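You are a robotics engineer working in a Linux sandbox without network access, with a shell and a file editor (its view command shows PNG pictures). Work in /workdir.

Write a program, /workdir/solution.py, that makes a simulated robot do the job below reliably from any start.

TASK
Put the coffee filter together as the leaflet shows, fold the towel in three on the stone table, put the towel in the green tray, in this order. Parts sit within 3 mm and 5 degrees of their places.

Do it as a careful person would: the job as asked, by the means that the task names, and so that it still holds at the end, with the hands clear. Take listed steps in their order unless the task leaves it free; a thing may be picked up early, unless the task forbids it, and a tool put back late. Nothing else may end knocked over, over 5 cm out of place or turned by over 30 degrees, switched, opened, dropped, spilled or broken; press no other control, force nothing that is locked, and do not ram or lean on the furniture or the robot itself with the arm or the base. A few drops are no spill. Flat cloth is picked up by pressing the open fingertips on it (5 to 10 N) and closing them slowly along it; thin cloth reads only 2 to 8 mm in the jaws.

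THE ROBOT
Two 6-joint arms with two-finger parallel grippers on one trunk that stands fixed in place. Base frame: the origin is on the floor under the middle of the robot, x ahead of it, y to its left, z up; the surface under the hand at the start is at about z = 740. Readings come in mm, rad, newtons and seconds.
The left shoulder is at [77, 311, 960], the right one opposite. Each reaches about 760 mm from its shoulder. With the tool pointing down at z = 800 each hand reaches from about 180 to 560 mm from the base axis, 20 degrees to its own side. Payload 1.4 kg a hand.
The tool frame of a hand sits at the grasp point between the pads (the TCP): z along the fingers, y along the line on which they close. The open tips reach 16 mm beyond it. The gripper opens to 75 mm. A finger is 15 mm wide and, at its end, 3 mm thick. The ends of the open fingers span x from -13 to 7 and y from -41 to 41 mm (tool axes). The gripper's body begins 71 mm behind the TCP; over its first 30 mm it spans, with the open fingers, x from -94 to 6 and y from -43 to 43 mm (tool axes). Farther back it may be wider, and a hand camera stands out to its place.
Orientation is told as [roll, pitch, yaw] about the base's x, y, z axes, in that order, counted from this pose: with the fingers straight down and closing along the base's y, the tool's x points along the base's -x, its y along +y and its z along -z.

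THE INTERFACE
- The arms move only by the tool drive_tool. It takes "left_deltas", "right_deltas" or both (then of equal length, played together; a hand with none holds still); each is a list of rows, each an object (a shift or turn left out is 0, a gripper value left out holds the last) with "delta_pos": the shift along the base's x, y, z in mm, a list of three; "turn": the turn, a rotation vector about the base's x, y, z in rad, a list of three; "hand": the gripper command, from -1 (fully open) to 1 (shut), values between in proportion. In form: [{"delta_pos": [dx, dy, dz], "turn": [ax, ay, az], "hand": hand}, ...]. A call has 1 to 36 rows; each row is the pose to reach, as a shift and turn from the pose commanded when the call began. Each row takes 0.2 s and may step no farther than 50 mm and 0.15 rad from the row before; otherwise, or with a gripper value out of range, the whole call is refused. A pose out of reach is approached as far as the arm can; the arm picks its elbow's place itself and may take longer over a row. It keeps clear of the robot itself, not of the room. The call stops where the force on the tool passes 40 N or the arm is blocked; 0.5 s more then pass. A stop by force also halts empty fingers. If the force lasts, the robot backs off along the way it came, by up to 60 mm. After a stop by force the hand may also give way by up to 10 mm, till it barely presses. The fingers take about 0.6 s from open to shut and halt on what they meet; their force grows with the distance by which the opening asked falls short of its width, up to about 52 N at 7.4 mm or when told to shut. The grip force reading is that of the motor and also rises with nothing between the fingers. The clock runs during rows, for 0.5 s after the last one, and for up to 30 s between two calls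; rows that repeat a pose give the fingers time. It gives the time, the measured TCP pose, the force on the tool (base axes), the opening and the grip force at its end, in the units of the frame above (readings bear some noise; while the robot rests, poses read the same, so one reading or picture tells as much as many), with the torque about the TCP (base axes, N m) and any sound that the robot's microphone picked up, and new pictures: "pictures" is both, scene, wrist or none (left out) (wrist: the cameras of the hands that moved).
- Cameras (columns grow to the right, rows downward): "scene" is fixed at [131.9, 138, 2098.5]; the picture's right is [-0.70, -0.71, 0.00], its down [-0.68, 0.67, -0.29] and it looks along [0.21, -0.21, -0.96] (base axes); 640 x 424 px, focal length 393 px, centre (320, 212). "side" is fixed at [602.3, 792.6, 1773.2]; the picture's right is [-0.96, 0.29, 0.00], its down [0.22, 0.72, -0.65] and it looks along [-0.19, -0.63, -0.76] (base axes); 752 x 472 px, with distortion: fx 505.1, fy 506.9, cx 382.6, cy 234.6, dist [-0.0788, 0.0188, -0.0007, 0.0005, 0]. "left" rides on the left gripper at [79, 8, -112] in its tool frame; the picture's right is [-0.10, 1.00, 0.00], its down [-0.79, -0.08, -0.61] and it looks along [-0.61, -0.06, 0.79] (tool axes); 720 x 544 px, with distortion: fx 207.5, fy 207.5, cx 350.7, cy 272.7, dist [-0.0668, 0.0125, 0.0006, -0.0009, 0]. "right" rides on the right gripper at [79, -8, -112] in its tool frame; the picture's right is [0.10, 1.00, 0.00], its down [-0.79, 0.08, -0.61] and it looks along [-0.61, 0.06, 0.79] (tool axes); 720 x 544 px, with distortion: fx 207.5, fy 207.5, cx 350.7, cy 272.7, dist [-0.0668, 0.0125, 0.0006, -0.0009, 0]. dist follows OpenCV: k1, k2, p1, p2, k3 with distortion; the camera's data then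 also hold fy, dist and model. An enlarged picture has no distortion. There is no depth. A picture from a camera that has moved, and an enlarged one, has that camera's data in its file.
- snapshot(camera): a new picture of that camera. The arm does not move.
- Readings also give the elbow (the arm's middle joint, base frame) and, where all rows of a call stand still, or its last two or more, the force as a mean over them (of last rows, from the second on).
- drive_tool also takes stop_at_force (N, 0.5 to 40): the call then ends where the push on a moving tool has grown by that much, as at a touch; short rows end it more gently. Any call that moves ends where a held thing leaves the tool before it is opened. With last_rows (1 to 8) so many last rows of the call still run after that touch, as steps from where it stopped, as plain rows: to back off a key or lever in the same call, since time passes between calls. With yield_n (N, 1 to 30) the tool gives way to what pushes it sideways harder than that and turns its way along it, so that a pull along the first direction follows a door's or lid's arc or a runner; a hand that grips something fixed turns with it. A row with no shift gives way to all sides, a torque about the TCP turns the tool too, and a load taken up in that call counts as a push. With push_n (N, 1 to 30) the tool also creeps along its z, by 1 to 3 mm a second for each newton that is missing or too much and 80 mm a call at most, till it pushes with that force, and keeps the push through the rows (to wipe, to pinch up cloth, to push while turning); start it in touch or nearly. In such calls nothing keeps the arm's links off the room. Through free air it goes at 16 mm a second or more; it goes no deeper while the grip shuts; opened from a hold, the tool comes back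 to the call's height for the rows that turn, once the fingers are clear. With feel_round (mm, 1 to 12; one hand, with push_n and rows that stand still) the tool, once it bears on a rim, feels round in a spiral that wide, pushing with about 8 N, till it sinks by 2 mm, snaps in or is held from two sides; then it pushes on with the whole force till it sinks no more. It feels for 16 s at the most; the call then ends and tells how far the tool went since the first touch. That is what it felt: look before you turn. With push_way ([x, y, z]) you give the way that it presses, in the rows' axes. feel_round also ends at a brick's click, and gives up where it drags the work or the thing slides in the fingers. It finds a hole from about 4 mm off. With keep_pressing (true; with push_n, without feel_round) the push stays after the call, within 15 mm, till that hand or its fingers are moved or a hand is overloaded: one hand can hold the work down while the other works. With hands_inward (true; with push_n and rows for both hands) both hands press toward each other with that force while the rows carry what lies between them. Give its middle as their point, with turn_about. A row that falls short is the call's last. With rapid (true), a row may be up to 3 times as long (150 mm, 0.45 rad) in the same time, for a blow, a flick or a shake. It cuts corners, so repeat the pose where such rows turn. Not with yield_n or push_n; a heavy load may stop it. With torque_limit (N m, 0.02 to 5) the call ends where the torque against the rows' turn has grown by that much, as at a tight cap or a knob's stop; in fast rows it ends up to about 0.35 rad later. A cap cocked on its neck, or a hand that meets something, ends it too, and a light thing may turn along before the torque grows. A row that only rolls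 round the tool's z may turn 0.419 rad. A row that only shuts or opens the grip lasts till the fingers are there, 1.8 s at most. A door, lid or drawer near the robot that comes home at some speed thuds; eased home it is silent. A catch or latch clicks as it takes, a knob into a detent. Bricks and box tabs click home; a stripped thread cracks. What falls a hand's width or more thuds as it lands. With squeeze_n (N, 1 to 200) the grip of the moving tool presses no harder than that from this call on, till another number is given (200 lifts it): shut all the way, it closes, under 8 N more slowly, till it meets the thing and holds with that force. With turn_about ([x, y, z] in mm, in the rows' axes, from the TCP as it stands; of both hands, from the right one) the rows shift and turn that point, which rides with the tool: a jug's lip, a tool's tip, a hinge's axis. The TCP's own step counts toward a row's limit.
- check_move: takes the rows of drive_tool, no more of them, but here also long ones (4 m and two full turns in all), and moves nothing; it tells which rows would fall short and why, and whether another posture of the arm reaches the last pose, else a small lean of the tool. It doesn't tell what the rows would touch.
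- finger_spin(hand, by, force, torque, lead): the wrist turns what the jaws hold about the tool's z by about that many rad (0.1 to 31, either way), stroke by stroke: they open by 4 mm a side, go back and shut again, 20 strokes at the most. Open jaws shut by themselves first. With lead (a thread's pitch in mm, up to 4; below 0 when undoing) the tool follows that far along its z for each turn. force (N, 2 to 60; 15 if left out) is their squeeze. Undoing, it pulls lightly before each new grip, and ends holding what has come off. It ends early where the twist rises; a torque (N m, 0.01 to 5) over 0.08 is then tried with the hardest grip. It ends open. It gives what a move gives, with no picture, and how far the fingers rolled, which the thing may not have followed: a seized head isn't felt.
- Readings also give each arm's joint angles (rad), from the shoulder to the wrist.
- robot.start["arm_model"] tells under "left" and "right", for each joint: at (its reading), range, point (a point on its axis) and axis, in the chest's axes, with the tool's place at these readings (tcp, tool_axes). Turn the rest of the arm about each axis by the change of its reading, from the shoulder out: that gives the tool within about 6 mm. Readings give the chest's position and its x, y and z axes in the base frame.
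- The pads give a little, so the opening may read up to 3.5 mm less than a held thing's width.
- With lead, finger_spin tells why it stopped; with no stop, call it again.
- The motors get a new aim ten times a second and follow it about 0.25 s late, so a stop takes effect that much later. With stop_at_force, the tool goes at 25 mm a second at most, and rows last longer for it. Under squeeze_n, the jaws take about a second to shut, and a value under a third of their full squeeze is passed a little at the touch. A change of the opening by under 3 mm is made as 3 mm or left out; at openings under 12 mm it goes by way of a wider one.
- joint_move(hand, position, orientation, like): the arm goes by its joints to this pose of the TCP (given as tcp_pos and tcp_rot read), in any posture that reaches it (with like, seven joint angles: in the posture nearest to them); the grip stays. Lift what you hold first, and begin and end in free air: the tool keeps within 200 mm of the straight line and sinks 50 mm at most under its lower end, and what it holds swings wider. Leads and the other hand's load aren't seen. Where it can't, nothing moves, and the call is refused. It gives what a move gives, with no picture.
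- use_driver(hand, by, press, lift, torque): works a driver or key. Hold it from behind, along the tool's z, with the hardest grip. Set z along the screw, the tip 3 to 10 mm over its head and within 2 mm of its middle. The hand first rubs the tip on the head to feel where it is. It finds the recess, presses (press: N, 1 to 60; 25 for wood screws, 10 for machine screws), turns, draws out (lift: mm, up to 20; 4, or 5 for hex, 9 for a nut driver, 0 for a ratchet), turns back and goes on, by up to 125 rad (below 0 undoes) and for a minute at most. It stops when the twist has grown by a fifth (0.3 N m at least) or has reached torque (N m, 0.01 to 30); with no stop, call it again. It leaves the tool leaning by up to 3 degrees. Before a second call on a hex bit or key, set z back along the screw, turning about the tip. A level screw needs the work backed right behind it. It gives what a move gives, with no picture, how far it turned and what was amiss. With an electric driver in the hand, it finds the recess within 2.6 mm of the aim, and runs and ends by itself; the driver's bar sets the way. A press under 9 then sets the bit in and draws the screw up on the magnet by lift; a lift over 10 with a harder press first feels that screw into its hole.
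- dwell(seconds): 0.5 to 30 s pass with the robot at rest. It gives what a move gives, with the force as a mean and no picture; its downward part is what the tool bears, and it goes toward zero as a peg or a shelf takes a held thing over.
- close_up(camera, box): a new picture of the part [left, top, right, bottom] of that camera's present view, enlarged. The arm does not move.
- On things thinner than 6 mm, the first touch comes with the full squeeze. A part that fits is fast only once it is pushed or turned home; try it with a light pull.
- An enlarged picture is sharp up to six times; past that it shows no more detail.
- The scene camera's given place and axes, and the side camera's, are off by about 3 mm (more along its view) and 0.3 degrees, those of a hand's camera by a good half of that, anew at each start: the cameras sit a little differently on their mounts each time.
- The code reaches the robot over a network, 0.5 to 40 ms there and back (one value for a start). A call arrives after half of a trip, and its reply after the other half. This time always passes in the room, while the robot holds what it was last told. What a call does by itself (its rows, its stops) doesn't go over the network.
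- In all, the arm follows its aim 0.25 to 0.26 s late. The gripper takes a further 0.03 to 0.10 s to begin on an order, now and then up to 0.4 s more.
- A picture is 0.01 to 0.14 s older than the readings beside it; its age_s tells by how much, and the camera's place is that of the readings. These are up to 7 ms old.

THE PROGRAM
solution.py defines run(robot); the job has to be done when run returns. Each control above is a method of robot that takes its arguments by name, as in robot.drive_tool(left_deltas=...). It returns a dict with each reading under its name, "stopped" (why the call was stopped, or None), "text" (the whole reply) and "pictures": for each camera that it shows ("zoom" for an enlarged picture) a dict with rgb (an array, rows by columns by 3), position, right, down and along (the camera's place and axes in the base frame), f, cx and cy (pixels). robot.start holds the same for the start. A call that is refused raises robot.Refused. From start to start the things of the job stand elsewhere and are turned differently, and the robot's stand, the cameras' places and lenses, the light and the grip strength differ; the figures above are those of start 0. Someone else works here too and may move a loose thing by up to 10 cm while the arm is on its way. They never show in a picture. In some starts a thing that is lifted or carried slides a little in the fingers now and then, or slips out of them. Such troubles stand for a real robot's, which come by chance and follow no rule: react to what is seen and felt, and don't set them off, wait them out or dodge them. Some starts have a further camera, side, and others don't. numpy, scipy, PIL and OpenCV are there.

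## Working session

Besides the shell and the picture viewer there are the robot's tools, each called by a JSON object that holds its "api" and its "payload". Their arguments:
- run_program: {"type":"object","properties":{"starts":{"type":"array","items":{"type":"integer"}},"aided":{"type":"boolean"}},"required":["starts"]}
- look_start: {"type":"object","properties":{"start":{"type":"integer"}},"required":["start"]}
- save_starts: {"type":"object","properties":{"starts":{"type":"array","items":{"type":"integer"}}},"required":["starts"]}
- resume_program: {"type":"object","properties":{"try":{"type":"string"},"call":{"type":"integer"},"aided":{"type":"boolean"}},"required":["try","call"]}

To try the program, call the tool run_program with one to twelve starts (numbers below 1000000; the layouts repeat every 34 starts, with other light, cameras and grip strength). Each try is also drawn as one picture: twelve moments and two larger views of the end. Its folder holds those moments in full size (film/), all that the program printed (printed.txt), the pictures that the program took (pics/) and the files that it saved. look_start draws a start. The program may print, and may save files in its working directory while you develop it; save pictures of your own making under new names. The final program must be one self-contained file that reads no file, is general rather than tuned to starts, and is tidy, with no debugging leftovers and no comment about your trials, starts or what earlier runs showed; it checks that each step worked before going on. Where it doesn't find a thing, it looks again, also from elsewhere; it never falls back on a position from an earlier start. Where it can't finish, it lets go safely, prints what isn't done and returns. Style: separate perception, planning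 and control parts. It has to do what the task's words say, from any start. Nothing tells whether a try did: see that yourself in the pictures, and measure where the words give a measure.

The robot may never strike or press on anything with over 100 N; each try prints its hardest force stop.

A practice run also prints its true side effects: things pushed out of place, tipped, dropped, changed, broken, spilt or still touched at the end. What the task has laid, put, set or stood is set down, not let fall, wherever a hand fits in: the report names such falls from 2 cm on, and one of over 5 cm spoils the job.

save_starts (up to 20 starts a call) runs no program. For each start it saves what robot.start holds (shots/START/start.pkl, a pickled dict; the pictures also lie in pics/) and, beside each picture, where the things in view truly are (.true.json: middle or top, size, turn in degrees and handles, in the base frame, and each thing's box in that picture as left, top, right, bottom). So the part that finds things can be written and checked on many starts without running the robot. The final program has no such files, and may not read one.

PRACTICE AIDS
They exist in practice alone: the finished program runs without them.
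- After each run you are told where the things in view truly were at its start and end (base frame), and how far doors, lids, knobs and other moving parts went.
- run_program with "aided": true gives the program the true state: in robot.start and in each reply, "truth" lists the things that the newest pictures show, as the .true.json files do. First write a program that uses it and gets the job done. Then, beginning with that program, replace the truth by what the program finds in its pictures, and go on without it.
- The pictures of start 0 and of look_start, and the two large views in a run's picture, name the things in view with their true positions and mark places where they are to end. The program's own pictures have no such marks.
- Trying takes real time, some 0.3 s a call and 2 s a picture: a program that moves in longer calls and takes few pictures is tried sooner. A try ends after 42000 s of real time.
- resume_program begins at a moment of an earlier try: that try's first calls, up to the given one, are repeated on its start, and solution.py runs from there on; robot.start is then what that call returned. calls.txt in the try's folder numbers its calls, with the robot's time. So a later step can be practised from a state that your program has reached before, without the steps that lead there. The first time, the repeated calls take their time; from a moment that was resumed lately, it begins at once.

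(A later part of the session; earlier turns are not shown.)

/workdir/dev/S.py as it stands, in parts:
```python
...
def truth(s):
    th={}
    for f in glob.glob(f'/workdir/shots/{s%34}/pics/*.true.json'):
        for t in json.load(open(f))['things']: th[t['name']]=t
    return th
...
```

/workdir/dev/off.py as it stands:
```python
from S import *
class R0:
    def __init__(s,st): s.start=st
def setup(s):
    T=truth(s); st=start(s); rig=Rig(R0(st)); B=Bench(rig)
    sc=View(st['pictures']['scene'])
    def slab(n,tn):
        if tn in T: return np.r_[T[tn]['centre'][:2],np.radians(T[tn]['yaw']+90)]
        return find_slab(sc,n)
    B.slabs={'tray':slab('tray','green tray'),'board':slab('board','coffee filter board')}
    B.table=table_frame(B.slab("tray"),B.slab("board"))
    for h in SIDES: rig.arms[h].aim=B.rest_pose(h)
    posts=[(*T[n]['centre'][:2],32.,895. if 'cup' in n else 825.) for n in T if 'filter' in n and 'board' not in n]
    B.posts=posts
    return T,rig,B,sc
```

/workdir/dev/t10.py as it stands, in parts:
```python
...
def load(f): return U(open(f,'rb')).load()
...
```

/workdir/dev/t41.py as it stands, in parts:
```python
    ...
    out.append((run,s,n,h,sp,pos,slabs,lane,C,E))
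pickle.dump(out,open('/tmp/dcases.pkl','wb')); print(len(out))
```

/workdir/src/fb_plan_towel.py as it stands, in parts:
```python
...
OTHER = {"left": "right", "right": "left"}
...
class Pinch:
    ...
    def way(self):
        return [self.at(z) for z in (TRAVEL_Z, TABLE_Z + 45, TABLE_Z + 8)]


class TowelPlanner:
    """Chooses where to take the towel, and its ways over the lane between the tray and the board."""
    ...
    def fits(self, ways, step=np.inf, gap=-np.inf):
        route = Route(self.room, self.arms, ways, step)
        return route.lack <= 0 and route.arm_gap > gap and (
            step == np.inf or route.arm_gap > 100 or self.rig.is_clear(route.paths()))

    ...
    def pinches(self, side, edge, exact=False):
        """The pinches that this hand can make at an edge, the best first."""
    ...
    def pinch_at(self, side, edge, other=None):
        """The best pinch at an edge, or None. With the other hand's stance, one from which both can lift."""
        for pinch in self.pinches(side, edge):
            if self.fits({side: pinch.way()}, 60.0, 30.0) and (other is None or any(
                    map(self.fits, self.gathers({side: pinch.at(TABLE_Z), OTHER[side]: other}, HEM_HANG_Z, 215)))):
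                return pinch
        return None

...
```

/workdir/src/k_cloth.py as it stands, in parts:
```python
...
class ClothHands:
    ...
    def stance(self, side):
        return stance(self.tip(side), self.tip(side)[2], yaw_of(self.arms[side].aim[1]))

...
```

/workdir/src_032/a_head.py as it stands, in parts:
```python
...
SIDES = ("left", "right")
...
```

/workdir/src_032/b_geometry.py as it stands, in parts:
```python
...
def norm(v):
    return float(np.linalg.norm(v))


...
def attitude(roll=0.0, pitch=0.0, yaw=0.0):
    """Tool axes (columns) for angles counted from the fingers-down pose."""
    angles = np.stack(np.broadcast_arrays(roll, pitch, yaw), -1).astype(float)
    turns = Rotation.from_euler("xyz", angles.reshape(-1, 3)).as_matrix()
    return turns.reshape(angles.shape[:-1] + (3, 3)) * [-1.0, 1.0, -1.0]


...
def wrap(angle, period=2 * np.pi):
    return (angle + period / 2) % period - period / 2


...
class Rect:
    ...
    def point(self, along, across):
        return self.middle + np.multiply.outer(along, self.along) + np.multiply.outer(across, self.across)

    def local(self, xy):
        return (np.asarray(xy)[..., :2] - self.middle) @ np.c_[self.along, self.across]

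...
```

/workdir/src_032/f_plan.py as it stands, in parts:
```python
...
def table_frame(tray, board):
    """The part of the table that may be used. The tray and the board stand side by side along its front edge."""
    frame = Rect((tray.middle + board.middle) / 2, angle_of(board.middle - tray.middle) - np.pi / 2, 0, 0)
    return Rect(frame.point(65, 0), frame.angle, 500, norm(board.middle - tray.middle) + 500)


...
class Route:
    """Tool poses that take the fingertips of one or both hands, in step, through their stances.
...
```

```bash
cd /workdir/dev; cat > t42.py <<'E'
from off import *
import collections
cases=pickle.load(open('/tmp/dcases.pkl','rb')); N=collections.Counter(); cache={}
def why(P,side,e,st):
    ps=P.pinches(side,e)
    if not ps: return 'reach'
    a=[p for p in ps if P.fits({side:p.way()},60.,30.)]
    if not a: return 'way'
    return 'ok' if P.pinch_at(side,e,st) else 'gather'
for run,s,n,h,sp,pos,slabs,lane,C,E in cases:
    if s%34 not in cache: cache[s%34]=setup(s%34)
    T,rig,B,sc=cache[s%34]; B.slabs=slabs; B.table=table_frame(B.slab('tray'),B.slab('board')); b=B.slab('board'); ls=np.sign(b.local(B.slab('tray').middle)[1]); B.posts=[(*b.point(0,-ls*20),32.,895.)]; rig.is_clear=lambda p:True
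    P=TowelPlanner.__new__(TowelPlanner); P.room,P.rig,P.arms,P.lane,P.missed=B.room,rig,rig.arms,lane,[]
    st={k:stance(p,p[2]-16,lane.angle) for k,p in zip(SIDES,pos)}
    for k in SIDES: rig.arms[k].aim=(np.array(pos[SIDES.index(k)]),attitude(0,-.1,lane.angle))
    res=[]
    for e,u in E:
        i=int(np.linalg.norm(C[:,:2]-e.point,axis=1).argmin())
        if norm(C[i,:2]-e.point)>50: continue
        holder=[k for k in SIDES if h[k][0]==i^1]
        if not holder: continue
        side=OTHER[holder[0]]; w=why(P,side,e,st[holder[0]]); res.append((u,side[0],w,'F' if e.flat else 'e',lane.local(e.point).astype(int).tolist(),int(norm(e.point-rig.arms[side].kinematics.base))))
    res.sort(reverse=True); N[res[0][1:4] if res else None]+=1
    if res and res[0][2]!='ok': print(s,n,lane.middle.astype(int),'%.2f'%lane.angle,[r[1:] for r in res],'hands a',int(lane.local(pos[0])[0]))
print(N)
E
time python3 t42.py
```

```text
40 260 [568  16] -0.02 [('r', 'reach', 'F', [-345, 63], 420)] hands a -257
49 247 [576   1] -0.06 [('l', 'way', 'F', [-133, -59], 516), ('r', 'ok', 'F', [-250, -16], 400)] hands a -269
49 278 [576   1] -0.06 [('l', 'way', 'F', [-126, -62], 524)] hands a -265
70 664 [548 -33] -0.03 [('r', 'way', 'F', [-148, 62], 477), ('l', 'ok', 'F', [-147, -4], 476)] hands a -259
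73 360 [560 -94] 0.06 [('r', 'way', 'F', [-144, 24], 418), ('l', 'ok', 'F', [-144, -113], 631)] hands a -247
73 407 [560 -94] 0.06 [('r', 'way', 'F', [-102, 64], 473)] hands a -245
37 938 [580 -61] 0.01 [('r', 'way', 'F', [-181, 60], 450)] hands a -265
37 986 [580 -61] 0.01 [('l', 'way', 'F', [-197, -47], 522), ('r', 'ok', 'e', [-194, 37], 425)] hands a -261
39 782 [557 -63] 0.06 [('r', 'reach', 'F', [-115, 34], 462), ('l', 'ok', 'e', [-150, -101], 591)] hands a -246
39 832 [557 -63] 0.06 [('r', 'way', 'F', [-107, -16], 446)] hands a -251
39 862 [557 -63] 0.06 [('r', 'way', 'F', [-144, -40], 401), ('l', 'ok', 'e', [-174, -139], 611)] hands a -250
41 518 [557 111] 0.03 [('l', 'reach', 'e', [-174, -76], 422)] hands a -255
50 545 [559 -88] -0.06 [('r', 'way', 'F', [-113, 74], 487)] hands a -255
50 591 [559 -88] -0.06 [('l', 'reach', 'e', [-194, -89], 554)] hands a -255
50 645 [559 -88] -0.06 [('r', 'reach', 'F', [-160, 101], 473)] hands a -253
50 815 [559 -88] -0.06 [('l', 'reach', 'F', [-156, -90], 577)] hands a -255
51 813 [ 522 -115] -0.00 [('r', 'reach', 'e', [-337, -19], 206), ('l', 'reach', 'F', [-336, -102], 533)] hands a -254
53 308 [502  -8] 0.05 [('r', 'way', 'F', [-81, 60], 499)] hands a -248
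53 625 [502  -8] 0.05 [('r', 'way', 'F', [-146, 36], 436)] hands a -249
55 808 [571  95] -0.03 [('l', 'way', 'F', [-156, -100], 463)] hands a -257
55 837 [571  95] -0.03 [('l', 'way', 'F', [-122, -115], 498), ('r', 'ok', 'F', [-133, -11], 541)] hands a -256
59 317 [546 -43] 0.02 [('r', 'way', 'F', [-80, 76], 522)] hands a -255
74 850 [570  13] -0.02 [('l', 'way', 'F', [-84, -116], 582)] hands a -252
Counter({('r', 'ok', 'F'): 37, ('l', 'ok', 'F'): 23, None: 13, ('r', 'way', 'F'): 10, ('r', 'ok', 'e'): 6, ('l', 'way', 'F'): 6, ('l', 'ok', 'e'): 4, ('r', 'reach', 'F'): 3, ('l', 'reach', 'e'): 2, ('l', 'reach', 'F'): 1, ('r', 'reach', 'e'): 1})
real	0m3.594s
user	0m3.593s
sys	0m0.127s
```

```bash
cd /workdir/dev; cat > t42.py <<'E'
from off import *
import collections
cases=pickle.load(open('/tmp/dcases.pkl','rb')); cache={}
def why(P,side,e,st):
    ps=P.pinches(side,e)
    if not ps: return 'reach'
    a=[p for p in ps if P.fits({side:p.way()},60.,30.)]
    if not a: return 'way'
    return 'ok' if P.pinch_at(side,e,st) else 'gather'
for roll,yaw,sh in ((0,0,0),(0,0,25),(.3,0,25),(.5,0,25),(.7,0,25),(.5,.5,25),(.5,-.5,25),(.0,.7,25)):
  N=collections.Counter()
  for run,s,n,h,sp,pos,slabs,lane,C,E in cases:
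    if s%34 not in cache: cache[s%34]=setup(s%34)
    T,rig,B,sc=cache[s%34]; B.slabs=slabs; B.table=table_frame(B.slab('tray'),B.slab('board')); b=B.slab('board'); ls=np.sign(b.local(B.slab('tray').middle)[1]); B.posts=[(*b.point(0,-ls*20),32.,895.)]; rig.is_clear=lambda p:True
    P=TowelPlanner.__new__(TowelPlanner); P.room,P.rig,P.arms,P.lane,P.missed=B.room,rig,rig.arms,lane,[]
    for k in SIDES: rig.arms[k].aim=(np.array(pos[SIDES.index(k)]),attitude(0,-.1,lane.angle))
    st={}
    for k,p in zip(SIDES,pos):
        g=rig.arms[k].sign
        for f in (1,.6,0):
            st[k]=stance(p,p[2]-16,lane.angle+f*g*yaw,-f*g*roll); r=Route(B.room,rig.arms,{k:[st[k]]},np.inf)
            if r.lack<=0: break
        N['f',f]+=1; rig.arms[k].aim=(r.poses[k][0][-1],r.poses[k][1][-1])
    res=[]
    for e,u in E:
        i=int(np.linalg.norm(C[:,:2]-e.point,axis=1).argmin())
        if norm(C[i,:2]-e.point)>50: continue
        holder=[k for k in SIDES if h[k][0]==i^1]
        if not holder: continue
        side=OTHER[holder[0]]; e=copy.copy(e); e.point=e.point+sh*rig.arms[holder[0]].sign*lane.across; res.append((u,why(P,side,e,st[holder[0]])))
    res.sort(reverse=True); N[res[0][1] if res else None]+=1
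  print(roll,yaw,sh,dict(N))
E
time python3 t42.py
```

```text
0 0 0 {('f', 1): 212, 'ok': 71, None: 13, 'reach': 6, 'way': 16}
0 0 25 {('f', 1): 212, 'ok': 50, 'way': 36, None: 13, 'reach': 7}
0.3 0 25 {('f', 0): 17, ('f', 1): 181, 'ok': 82, None: 13, 'reach': 3, ('f', 0.6): 14, 'way': 8}
0.5 0 25 {('f', 0): 31, ('f', 1): 164, 'ok': 80, None: 13, 'reach': 2, ('f', 0.6): 17, 'way': 11}
0.7 0 25 {('f', 0): 44, ('f', 1): 158, 'ok': 76, None: 13, 'reach': 2, ('f', 0.6): 10, 'way': 15}
0.5 0.5 25 {('f', 0): 23, ('f', 1): 187, 'ok': 83, None: 13, 'reach': 2, 'way': 8, ('f', 0.6): 2}
0.5 -0.5 25 {('f', 0): 25, ('f', 1): 186, 'ok': 78, None: 13, 'reach': 4, 'way': 10, 'gather': 1, ('f', 0.6): 1}
0.0 0.7 25 {('f', 1): 212, 'ok': 70, None: 13, 'reach': 8, 'way': 15}
real	0m27.905s
user	0m27.686s
sys	0m0.071s
```

```bash
cd /workdir/dev; cat > /tmp/q.py <<'E'
from S import *
def loadp(f):
    class U(pickle.Unpickler):
        def find_class(s,m,n): return globals()[n] if n in globals() and not m.startswith('numpy') else super().find_class(m,n)
    return U(open(f,'rb')).load()
for s in (39,53,55,74):
    last=None
    for f in sorted(glob.glob(f'../runs/039_start{s}/look_*.pkl'),key=lambda f:int(f.split('look_')[1][:-4])):
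        sl=loadp(f)[2]; k=np.r_[sl['board'][:2],sl['tray'][:2]]
        if last is not None and norm(k-last)>3: print(s,f[-8:],(k-last).round())
        last=k
E
PYTHONPATH=. python3 /tmp/q.py; cd ..; show(){ awk -v a=$2 -v b=$3 '{ if (match($0,/#[0-9]+/)) { n=substr($0,RSTART+1,RLENGTH-1)+0; if (n>=a && n<=b) print } }' runs/$1/log.txt | cut -c1-${4:-260} ; }; show 039_start37 683 691; echo; show 039_start51 160 215 210 | grep -v "^#[0-9]* t=.*op [0-9.]* *$"
```

```text
SPREAD #683 195 241 {'left': (1, 28, 2.6), 'right': (0, 22, 2.3)} [(239, 2.0), (246, 3.9)] hang 319 of 407
#685 t=897/1660 l[20] [296.0, 64.2, 865.9] F[1.7, -5.5, -0.5] op 2.6 r[20] [294.9, -186.0, 864.6] F[2.4, 4.0, -1.4] op 2.3 
LOOK #687 both [[-298, -128, 116], [-254, 104, 114], [-90, 129, 1], [-110, -149, 10]] [217, 237, 200, 279] 0.54 862.0 hems [(279, 2, 0, 1)] 
TROUBLE #687 there is no clear way for the hands run>from_both_hands>turn_back>carry
#689 t=900/1671 l[7] [308.9, 60.5, 805.0] F[0.6, 1.5, 6.6] op 2.6 r[7] [330.1, -177.3, 804.0] F[2.7, 1.1, -0.7] op 2.3  stops so far: 1, the hardest at 52 N stopped in row 7 (left hand): the force on the tool passed its limit at 52 N (the readings are from aft
#690 t=902/1674 l[2] [308.8, 60.6, 805.2] F[-0.6, 2.4, 4.0] op 44.9 r[2] [326.9, -178.3, 804.1] F[-0.8, -1.1, -1.2] op 44.9  stops so far: 1, the hardest at 52 N
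#691 t=904/1676 l[6] [310.8, 62.0, 948.0] F[0.3, -0.6, -1.3] op 44.9 r[6] [330.9, -179.4, 952.8] F[0.2, 0.2, -1.0] op 44.9  stops so far: 1, the hardest at 52 N

#161 t=167/182 l[1] [204.9, 98.9, 793.9] F[-0.4, -0.2, 1.8] op 11.4 {'squeeze_n': 20.0}
#162 t=168/183 l[2] [204.9, 99.2, 794.0] F[1.6, -1.7, 2.8] op 11.0 {'squeeze_n': 45.0}
TRACK #165 plunger seen 0.06 moved [-0.1  2.2  3.1] tilt 22.1/18 err [ 0.8  6.  -4.5]
INHAND #165 plunger unseen
#170 t=176/196 l[2] [251.0, 117.4, 800.3] F[-0.6, 0.2, 1.4] op 11.0 {'stop_at_force': 10.0}
TRACK #174 plunger seen 1.00 moved [ 0.5 -1.2  0.8] tilt 5.4/0 err [0.3 4.1 0.7]
TRACK #178 plunger seen 0.97 moved [-0.2 -1.6 -2.7] tilt 2.0/0 err [-1.2  2.1 -1.9]
#181 t=188/206 l[3] [251.3, 119.7, 798.4] F[0.6, 0.5, 2.1] op 35.0 {'stop_at_force': 12.0}
#185 t=193/210 l[1] [256.1, 118.5, 800.8] F[0.9, 1.3, 0.8] op 11.4 {'squeeze_n': 20.0}
#186 t=194/211 l[2] [256.4, 118.4, 801.0] F[0.6, 0.2, 0.7] op 11.0 {'squeeze_n': 45.0}
TRACK #189 plunger seen 0.97 moved [-1.4  1.5  0.2] tilt 5.9/4 err [-0.1  2.3 -1.6]
TRACK #193 plunger seen 0.97 moved [ 1.2 -1.3  1.1] tilt 0.5/1 err [ 0.7 -1.2 -2. ]
TRACK #193 chamber seen 0.14 moved [-5.6  4.1  0.7] tilt 0.6/17 err [-2.   2.3 -3.6]
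TRACK #197 plunger seen 0.97 moved [-0.   1.5 -0.5] tilt 5.3/4 err [-0.2  2.5 -1.3]
#202 t=212/235 l[2] [248.6, 121.1, 799.6] F[-0.1, 0.3, 2.9] op 10.6 {'stop_at_force': 10.0} stopped in row 2 (left hand): the force on the tool changed by as much as was asked; the commanded pose now lies on th
TRACK #206 plunger seen 0.89 moved [-3.8  1.3 -2. ] tilt 2.6/0 err [-2.1  2.4 -2. ]
TRACK #212 plunger seen 1.00 moved [-19.5   4.7  54.2] tilt 0.7/0 err [140.5  51.6  52.2]
TRACK #212 lid seen 1.00 moved [-1.2 -0.6  3.2] tilt 0.7/0 err [-0.2  0.9  1.2]
TRACK #215 plunger seen 0.91 moved [-1.1 -0.4  2.1] tilt 3.2/0 err [-0.1  3.7  0.1]
TRACK #215 lid seen 0.90 moved [ 13.4 -14.5 -60.7] tilt 3.3/0 err [-144.7  -55.9  -62.7]Traceback (most recent call last):
  File "/tmp/q.py", line 1, in <module>
    from S import *
  File "/workdir/dev/S.py", line 3, in <module>
    for _f in sorted(_g.glob('/workdir/src/*.py')): exec(compile(open(_f).read(),_f,'exec'),globals())
                                                    ~~~~^^^^^^^^^^^^^^^^^^^^^^^^^^^^^^^^^^^^^^^^^^^^^^
  File "/workdir/src/a_head.py", line 8, in <module>
    import cv2
ModuleNotFoundError: No module named 'cv2'
```

```bash
cd /workdir/dev; PYTHONPATH=.:$PYTHONPATH python3 /tmp/q.py; cd ..; show(){ awk -v a=$2 -v b=$3 '{ if (match($0,/#[0-9]+/)) { n=substr($0,RSTART+1,RLENGTH-1)+0; if (n>=a && n<=b) print } }' runs/$1/log.txt | cut -c1-${4:-260} ; };  show 039_start51 100 350 170 | grep -E "TRACK|STEP|NOTE|INHAND|left the|thud|FILTER" | grep -E "chamber|STEP|NOTE|INHAND|left the|thud|FILTER" | sed -E 's/moved \[[^]]*\] //' | tail -50; cat dev/fl.py | head -45
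```

```text
39 _661.pkl [ 0. 26.  0.  0.]
53 _686.pkl [10. 29.  0.  0.]
55 _273.pkl [ 8. 26.  0.  0.]
74 _428.pkl [0. 0. 5. 1.]
74 _586.pkl [46. -3.  4. -9.]
TRACK #105 chamber seen 0.86 tilt 0.7/0 err [ 1.   2.9 -1.5]
TRACK #114 chamber seen 0.94 tilt 0.9/0 err [ 1.4  1.3 -3.2]
TRACK #120 chamber seen 0.89 tilt 1.6/2 err [ 2.6  1.2 -3.4]
TRACK #127 chamber seen 0.80 tilt 6.6/6 err [ 1.8 -1.2 -2.5]
TRACK #132 chamber seen 0.89 tilt 6.5/6 err [ 1.9 -0.5 -2.3]
TRACK #141 chamber seen 0.83 tilt 7.4/7 err [ 1.8 -1.4 -2.6]
NOTE #142 slip_on [ 2.7 -0.9  1.8] {'cha': ([5, -1, 60], 7)} cup [461. 208. 777.] 0
TRACK #146 chamber seen 0.99 tilt 0.2/0 err [ 2.6 -0.2 -1.3]
INHAND #165 plunger unseen
TRACK #193 chamber seen 0.14 tilt 0.6/17 err [-2.   2.3 -3.6]
TRACK #218 chamber seen 0.40 tilt 17.8/17 err [ 1.1 -1.2 -0.4]
TRACK #221 chamber seen 0.64 tilt 16.1/17 err [ 3.1  1.2 -1.9]
TRACK #245 chamber seen 1.00 tilt 16.4/17 err [-0.5 -1.6 -0.7]
TRACK #250 chamber seen 1.00 tilt 16.8/17 err [-0.4 -0.  -0.9]
TRACK #255 chamber seen 1.00 tilt 17.2/17 err [-0.5 -0.1 -1.2]
TRACK #270 chamber seen 0.74 tilt 20.3/19 err [ 1.   0.3 -1.2]
TRACK #273 chamber seen 0.71 tilt 20.0/19 err [ 1.2 -0.1 -1.6]
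NOTE #274 lower_into [-4.2  1.1  3.4] {'cha': ([-4, 3, 59], 19), 'plu': ([-6, 3, 61], 16)} cup [462. 207. 777.] 0
TRACK #278 chamber seen 0.98 tilt 17.5/18 err [ 1.   0.4 -2.7]
TRACK #326 chamber seen 0.98 tilt 17.7/18 err [-0.4  0.3 -2.8]
TRACK #331 chamber seen 1.00 tilt 18.0/18 err [-0.3  0.2 -3. ]
NOTE #343 slip_on [3.6 0.8 2.7] {'cha': ([-3, 2, 59], 16), 'plu': ([-4, 2, 56], 16), 'lid': ([-11, 11, 99], 13)} cup [462. 208. 777.] 0
NOTE #348 END 0 {'cha': ([-3, 2, 59], 16), 'plu': ([-4, 2, 56], 16), 'lid': ([-11, 11, 97], 16)} cup [462. 208. 777.] 0
TN={'cup':'plain filter cup','chamber':'pierced filter chamber','plunger':'filter plunger','lid':'filter lid'}
_track=Sight.track; FD={'ims':{},'J':None}
def track(self,guess,*a,**kw):
    p=_track(self,guess,*a,**kw); J=FD['J']; spy=J.rig.robot; n=spy.n; view=self.view
    if n not in FD['ims']: FD['ims']={n:np.clip(view.rgb*1.4,0,255).astype(np.uint8),'k':0}; FD['rec']=[]
    im=FD['ims'][n]; k=FD['ims']['k']; FD['ims']['k']+=1
    for q,col in ((guess,(255,255,0)),(p,(0,255,0) if p.seen>.3 else (255,0,0))):
        R=turn_onto(UP,q.axis)
        for u in view.project(q.centre+at(heading(np.arange(0,6.28,.2))*q.kind.radius,0)@R.T): cv2.circle(im,(int(u[0]),int(u[1])),2,col,-1)
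    cv2.putText(im,'%d #%d %s %.2f t%.1f'%(start_no(),n,p.kind.name,p.seen,np.degrees(p.tilt)),(5,58+28*k),0,.9,(255,255,255),2); cv2.imwrite('p_%03d.jpg'%n,im[...,::-1])
    t=spy.truth.get(TN[p.kind.name]); e=p.point(p.kind.height/2)-t['centre']-toff(J.bench) if t else None
    if p.seen>.25 or a[0]<10: print('TRACK #%d'%n,p.kind.name,'seen %.2f'%p.seen,'moved',p.centre-guess.centre,'tilt %.1f/%s'%(np.degrees(p.tilt),t and t['tilt']),'err',e)
    FD['rec'].append((guess,a,p))
    if FD.get('save'): pickle.dump((view,J.bench.table_colours[J.side],FD['rec'],dict(spy.truth),toff(J.bench),J.arm.pose),open('p_%03d.pkl'%n,'wb'))
    return p
Sight.track=track
def note(J,tag,x=0,side=False):
    T=J.rig.robot.truth
    if not T: return
    c=np.array(T[TN['cup']]['centre']); 
    if side: side_view(J.rig.robot,c+[0,0,60],70); cv2.imwrite('s_%03d.png'%J.rig.robot.n,J.rig.robot.last['pictures']['zoom']['rgb'][...,::-1])
    else: J.rig.robot.snapshot(camera=J.side)
    c=np.array(T[TN['cup']]['centre'])
    print('NOTE #%d'%J.rig.robot.n,tag,np.round(x,1),{n[:3]:((np.array(T[TN[n]]['centre'])-c).astype(int).tolist(),T[TN[n]]['tilt']) for n in TN if n!='cup' and TN[n] in T and norm((np.array(T[TN[n]]['centre'])-c)[:2])<30},'cup',c,T[TN['cup']]['tilt'])
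def logged(cls,name):
    f=getattr(cls,name)
    def g(s,*a,**k):
        r=f(s,*a,**k); print('STEP',name,[getattr(getattr(x,'kind',x),'name','') for x in a[:1]],r if isinstance(r,(bool,np.bool_)) else '','built',s.built,[k.name for k in s.loose]); return r
    setattr(cls,name,g)
for _n in ('survey','add','relocate','leave','in_place'): logged(FilterJob,_n)
_knob=Sight.shows_knob
def shows_knob(self,p):
    r=_knob(self,p); n=FD['J'].rig.robot.n; pickle.dump((self.view,FD['J'].bench.table_colours[FD['J'].side],p),open('k_%03d.pkl'%n,'wb')); print('STEP knob',r); return r
Sight.shows_knob=shows_knob
for _n in ('slip_on','lower_into'):
    def _w(f,n=_n):
        def g(J,*a):
            h,u=f(J,*a)
            note(J,n,-99 if h is None or u is None else (J.placed(h).point(0)-u.point(h.kind.seat-u.kind.seat))); return h,u
        return g
    setattr(FilterJob,_n,_w(getattr(FilterJob,_n)))
```

```bash
cd /workdir; show(){ awk -v a=$2 -v b=$3 '{ if (match($0,/#[0-9]+/)) { n=substr($0,RSTART+1,RLENGTH-1)+0; if (n>=a && n<=b) print } }' runs/$1/log.txt | cut -c1-${4:-260} ; };  show 039_start51 143 194 200 | sed -E 's/F\[[^]]*\]//; s/t=[0-9\/]+//' | head -50; grep -E "^STEP" runs/039_start51/log.txt | head; for r in 038 039; do for d in runs/${r}_start*; do echo -n "$(basename $d): "; grep -E "left the|thud" $d/log.txt | sed -E 's/^(#[0-9]+).*op ([0-9.]+).*(thud|left the).*/\1(\2,\3)/' | tr '\n' ' ' | cut -c1-150; echo; done; done
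```

```text
#143  l[2] [467.0, 206.1, 856.0]  op 74.9 
#144  l[3] [469.6, 206.0, 884.6]  op 74.9 
TRACK #146 chamber seen 0.99 moved [ 0.2 -0.6 -1.2] tilt 0.2/0 err [ 2.6 -0.2 -1.3]
#148  l[12] [199.3, 105.5, 819.6]  op 35.0 
TRACK #150 plunger seen 0.06 moved [5.5 3.4 1.3] tilt 17.7/19 err [ 7.3  7.5 -4.9]
#151  l[11] [203.2, 101.1, 922.3]  op 35.0 
#152  l[8] [213.9, 107.4, 928.4]  op 74.9 
TRACK #154 plunger seen 0.79 moved [-0.6  0.4  1.2] tilt 19.7/19 err [ 0.2  3.8 -5.3]
#155  l[11] [195.0, 105.4, 817.6]  op 35.0 
#157  l[1] [197.7, 101.4, 818.9]  op 35.0 
#159  l[3] [205.2, 100.1, 794.5]  op 35.0 {'stop_at_force': 12.0}
#161  l[1] [204.9, 98.9, 793.9]  op 11.4 {'squeeze_n': 20.0}
#162  l[2] [204.9, 99.2, 794.0]  op 11.0 {'squeeze_n': 45.0}
#163  l[3] [199.1, 99.2, 817.1]  op 11.0 
TRACK #165 plunger seen 0.06 moved [-0.1  2.2  3.1] tilt 22.1/18 err [ 0.8  6.  -4.5]
INHAND #165 plunger unseen
#166  l[7] [252.7, 120.3, 813.6]  op 11.0 
#168  l[1] [250.0, 119.3, 814.1]  op 11.0 
#170  l[2] [251.0, 117.4, 800.3]  op 11.0 {'stop_at_force': 10.0}
#171  l[2] [250.8, 117.9, 799.5]  op 20.1 
#172  l[11] [251.0, 117.3, 911.0]  op 20.1 
TRACK #174 plunger seen 1.00 moved [ 0.5 -1.2  0.8] tilt 5.4/0 err [0.3 4.1 0.7]
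#176  l[9] [252.3, 127.1, 826.3]  op 35.0 
TRACK #178 plunger seen 0.97 moved [-0.2 -1.6 -2.7] tilt 2.0/0 err [-1.2  2.1 -1.9]
#179  l[1] [254.5, 118.9, 826.6]  op 35.0 
#181  l[3] [251.3, 119.7, 798.4]  op 35.0 {'stop_at_force': 12.0}
#183  l[1] [254.2, 118.8, 800.0]  op 35.0 
#185  l[1] [256.1, 118.5, 800.8]  op 11.4 {'squeeze_n': 20.0}
#186  l[2] [256.4, 118.4, 801.0]  op 11.0 {'squeeze_n': 45.0}
#187  l[3] [254.6, 120.7, 821.5]  op 11.0 
TRACK #189 plunger seen 0.97 moved [-1.4  1.5  0.2] tilt 5.9/4 err [-0.1  2.3 -1.6]
#190  l[14] [462.0, 209.2, 946.9]  op 11.0 
#191  l[1] [460.0, 206.3, 947.4]  op 11.0 
TRACK #193 plunger seen 0.97 moved [ 1.2 -1.3  1.1] tilt 0.5/1 err [ 0.7 -1.2 -2. ]
TRACK #193 chamber seen 0.14 moved [-5.6  4.1  0.7] tilt 0.6/17 err [-2.   2.3 -3.6]
#194  l[3] [462.0, 205.9, 974.4]  op 11.0 
STEP survey []  built 0 ['cup', 'chamber', 'plunger', 'lid']
STEP relocate ['cup'] True built 0 ['cup', 'chamber', 'plunger', 'lid']
STEP in_place ['chamber'] True built 1 ['plunger', 'lid']
STEP leave ['chamber'] True built 2 ['plunger', 'lid']
STEP add ['chamber'] True built 2 ['plunger', 'lid']
STEP relocate ['plunger'] True built 2 ['plunger', 'lid']
STEP add ['plunger'] False built 2 ['lid', 'plunger']
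STEP survey []  built 2 ['plunger', 'lid']
STEP knob True
STEP in_place ['plunger'] True built 2 ['lid']
038_start35: 
038_start37: 
038_start38: #323(16.6,left the) 

038_start40: #276(25.0,left the) 

038_start42: #242(0.0,left the) #282(0.0,left the) 

038_start45: 
038_start47: #277(6.5,left the) 

038_start49: 
038_start52: 
038_start61: #80(8.0,left the) 

038_start70: #418(25.2,left the) #644(13.7,left the) 

038_start73: #249(0.0,left the) 

039_start37: #113(20.1,left the) #761(6.3,left the) #1154(2.3,left the) 

039_start39: #172(0.0,left the) #306(3.7,left the) #320(19.6,left the) #593(12.8,left the) 

039_start41: #602(19.5,left the) #939(28.2,left the) 

039_start43: #278(25.9,left the) #314(11.9,left the) #371(0.0,left the) 

039_start44: #102(7.4,left the) #802(43.5,left the) #852(51.8,left the) 

039_start50: #424(19.2,left the) #873(7.7,left the) 

039_start51: 
039_start53: #613(6.3,left the) 

039_start55: #544(19.5,left the) 

039_start59: 
039_start72: #152(0.0,left the) 

039_start74: #106(14.7,left the) #276(13.6,left the) #758(7.0,left the) #837(7.0,left the) 
```

```bash
cd /workdir/dev
cat > t43.py <<'E'
from off import *
for s in range(34):
    T,rig,B,sc=setup(s); rig.is_clear=lambda p:True; b=B.slab('board'); ls=np.sign(b.local(B.slab('tray').middle)[1]); B.posts=[(*b.point(0,-ls*20),32.,895.)]
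    try: L=TowelPlanner(B.room,rig).lane
    except Failure: L=B.table
    t=B.slab('tray'); lf=[v for k,v in T.items() if 'leaflet' in k or 'stand' in k]; tb=T.get('stone table')
    print('%2d'%s,'lane',L.middle.astype(int),'%.2f w%d'%(L.angle,L.width),'tray',L.local(t.middle).astype(int),'%.2f'%wrap(t.angle-L.angle,np.pi),'board',L.local(b.middle).astype(int),[(L.local(v['centre']).astype(int).tolist(),v.get('size')) for v in lf], tb and L.local(np.array(tb['centre'] if 'centre' in tb else tb['top'])).astype(int))
print(set(k for s in range(34) for k in truth(s)))
print(rig.arms['right'].kinematics.limits)
E
python3 t43.py; sed -n 1,20p ../src/dd_parts.py; sed -n 28,42p ../src/b_geometry.py; sed -n 98,126p ../src/d_room.py
```

```text
 0 lane [511 -70] -0.04 w401 tray [-150 -390] 0.16 board [-150  270] [] [ 34 -28]
 1 lane [509 -33] 0.03 w408 tray [-150 -353] -0.38 board [-149  273] [] [ 33 -67]
 2 lane [548 -32] -0.03 w414 tray [-149 -358] -0.02 board [-149  278] [] [ 47 -16]
 3 lane [558 -13] 0.02 w415 tray [-150 -324] 0.01 board [-149  284] [] [ 35 -37]
 4 lane [564   4] -0.06 w410 tray [-150 -385] -0.07 board [-149  285] [] [ 33 -52]
 5 lane [570 -97] 0.05 w416 tray [-150 -379] 0.21 board [-149  279] [] [ 21 -53]
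 6 lane [574  11] -0.03 w392 tray [-130 -304] 0.12 board [-129  284] [] [ 21 -10]
 7 lane [559 103] 0.01 w403 tray [-150 -302] 0.04 board [-149  282] [] [ 34 -54]
 8 lane [577 -11] 0.05 w370 tray [-173 -290] 0.09 board [-128  274] [] [ 15 -39]
 9 lane [571 -22] 0.03 w410 tray [-129 -355] 0.12 board [-129  275] [] [ 22 -28]
10 lane [531 -63] 0.01 w403 tray [-150 -373] -0.26 board [-149  273] [] [ 12 -36]
11 lane [528 -71] -0.02 w402 tray [-150 -351] 0.09 board [-150  271] [] [ 17 -28]
12 lane [506  36] -0.07 w376 tray [-149 -293] 0.08 board [-150  273] [] [ 41 -34]
13 lane [567  39] 0.04 w409 tray [-130 -338] -0.28 board [-129  338] [] [27  9]
14 lane [ 274 -331] -0.83 w1028 tray [ -64 -264] 0.06 board [-64 264] [] [117  -4]
15 lane [574  -1] -0.05 w414 tray [-149 -304] -0.06 board [-149  284] [] [ 22 -47]
16 lane [567 -75] -0.04 w405 tray [-149 -319] -0.10 board [-149  279] [] [ 28 -23]
17 lane [ 524 -110] 0.00 w410 tray [-149 -354] -0.00 board [-149  274] [] [ 20 -40]
18 lane [527  39] -0.11 w358 tray [-126 -294] -0.15 board [-170  250] [] [ 21 -37]
19 lane [511  -7] 0.05 w417 tray [-149 -380] 0.04 board [-149  280] [] [ 30 -44]
20 lane [564   0] 0.04 w378 tray [-149 -304] -0.11 board [-149  264] [] [ 28 -51]
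21 lane [576  90] -0.02 w354 tray [-150 -276] 0.06 board [-150  256] [] [ 19 -39]
22 lane [575   7] -0.02 w365 tray [-149 -330] 0.33 board [-150  250] [] [ 20 -57]
23 lane [530  21] -0.15 w393 tray [-126 -296] -0.06 board [-172  272] [] [ 17 -18]
24 lane [523   0] 0.01 w402 tray [-149 -309] 0.11 board [-149  309] [] [ 20 -50]
25 lane [549 -52] 0.01 w399 tray [-149 -348] 0.22 board [-149  288] [] [45  2]
26 lane [558 -36] -0.08 w416 tray [-149 -314] 0.05 board [-149  294] [] [ 37 -10]
27 lane [580 -24] 0.08 w395 tray [-174 -298] -0.01 board [-126  302] [] [ 12 -26]
28 lane [561  22] 0.01 w414 tray [-149 -309] 0.07 board [-149  329] [] [33 26]
29 lane [528 -62] -0.01 w414 tray [-150 -338] -0.13 board [-149  278] [] [ 17 -36]
30 lane [573  31] -0.00 w405 tray [-150 -305] 0.05 board [-150  285] [] [ 21 -31]
31 lane [563 -31] -0.03 w409 tray [-149 -313] -0.04 board [-149  293] [] [ 31 -17]
32 lane [ 398 -368] -0.86 w1068 tray [ -64 -284] 0.28 board [-64 284] [] [103 -13]
33 lane [519 100] -0.02 w409 tray [-149 -299] 0.02 board [-149  279] [] [ 26 -49]
{'stone table', 'green tray', 'pierced filter chamber', 'towel', 'filter plunger', 'towel tray', 'plain filter cup', 'coffee filter board', 'filter lid'}
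[[-2.58  3.02]
 [-1.54  2.06]
 [ 0.03  3.05]
 [-1.54  1.54]
 [ 0.03  3.11]
 [-2.06  2.06]]


# ======================================================================== perception: the filter's parts

class Kind:
    """A part's measures, from its foot: its round top face, its grip and its seat above the cup's foot."""

    def __init__(self, name, radius, level, height, grip_width, grip_level, seat):
        self.name, self.radius, self.level, self.height = name, radius, level, height
        self.grip_width, self.grip_level, self.seat = grip_width, grip_level, seat


CUP = Kind("cup", 27.25, 58.0, 58.0, 56.0, 38.0, 0.0)
CHAMBER = Kind("chamber", 27.25, 68.0, 68.0, 56.0, 48.0, 51.0)
PLUNGER = Kind("plunger", 22.35, 3.0, 50.0, 13.0, 46.0, 58.0)
LID = Kind("lid", 27.25, 8.0, 26.0, 16.0, 21.0, 112.0)
TUBES, BORE = (CUP, CHAMBER), 25.7


class Part:
    return rotation(unit(np.cross(a, b)) * np.arctan2(norm(np.cross(a, b)), a @ b))


def attitude(roll=0.0, pitch=0.0, yaw=0.0):
    """Tool axes (columns) for angles counted from the fingers-down pose."""
    angles = np.stack(np.broadcast_arrays(roll, pitch, yaw), -1).astype(float)
    turns = Rotation.from_euler("xyz", angles.reshape(-1, 3)).as_matrix()
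    return turns.reshape(angles.shape[:-1] + (3, 3)) * [-1.0, 1.0, -1.0]


def yaw_of(axes):
    return wrap(angle_of(axes[:2, 1]) - np.pi / 2)


def heading(angle):
    return np.sum((view.project(placed(own, place)) - pixels) * across, 1)


def find_slab(view, name):
    """The place (x, y, direction) of the tray or the board in a picture from above, or None."""
    (length, width), top, _ = SLABS[name]
    colours, grid = Colours(view), Grid((430, -100), 560, 5)
    pixels = grid.pixels(view, top)
    slab, table = sample(getattr(colours, name), pixels), sample(colours.table, pixels)
    reach = int(length / 2 + 50) // grid.step
    local = np.stack(np.meshgrid(*[np.arange(-reach, reach + 1)] * 2), -1)[..., ::-1] * grid.step
    best, place = 0.0, None
    for angle in np.radians(np.arange(-90, 90, 4)):
        distance = Rect((0, 0), angle, length, width).distance(local)
        inside, around = (distance < 0).astype(np.float32), ((distance > 4) & (distance < 30)).astype(np.float32)
        score = (cv2.filter2D(slab - 0.5 * table, -1, inside / inside.sum(), borderType=cv2.BORDER_CONSTANT)
                 + cv2.filter2D(0.5 * table - slab, -1, around / around.sum(), borderType=cv2.BORDER_CONSTANT))
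        _, value, _, cell = cv2.minMaxLoc(score)
        if value > best:
            best, place = value, np.r_[grid.world(cell), angle]
    if best < 0.45:
        return None
    for search in (8, 4, 3):
        match = match_outline(view, colours, name, place, search)
        if len(match[0]) < 20:
            return None
        place = fit(lambda x: outline_error(view, x, match), place, place, [10, 10, 0.1], 1.0)
    return place
```

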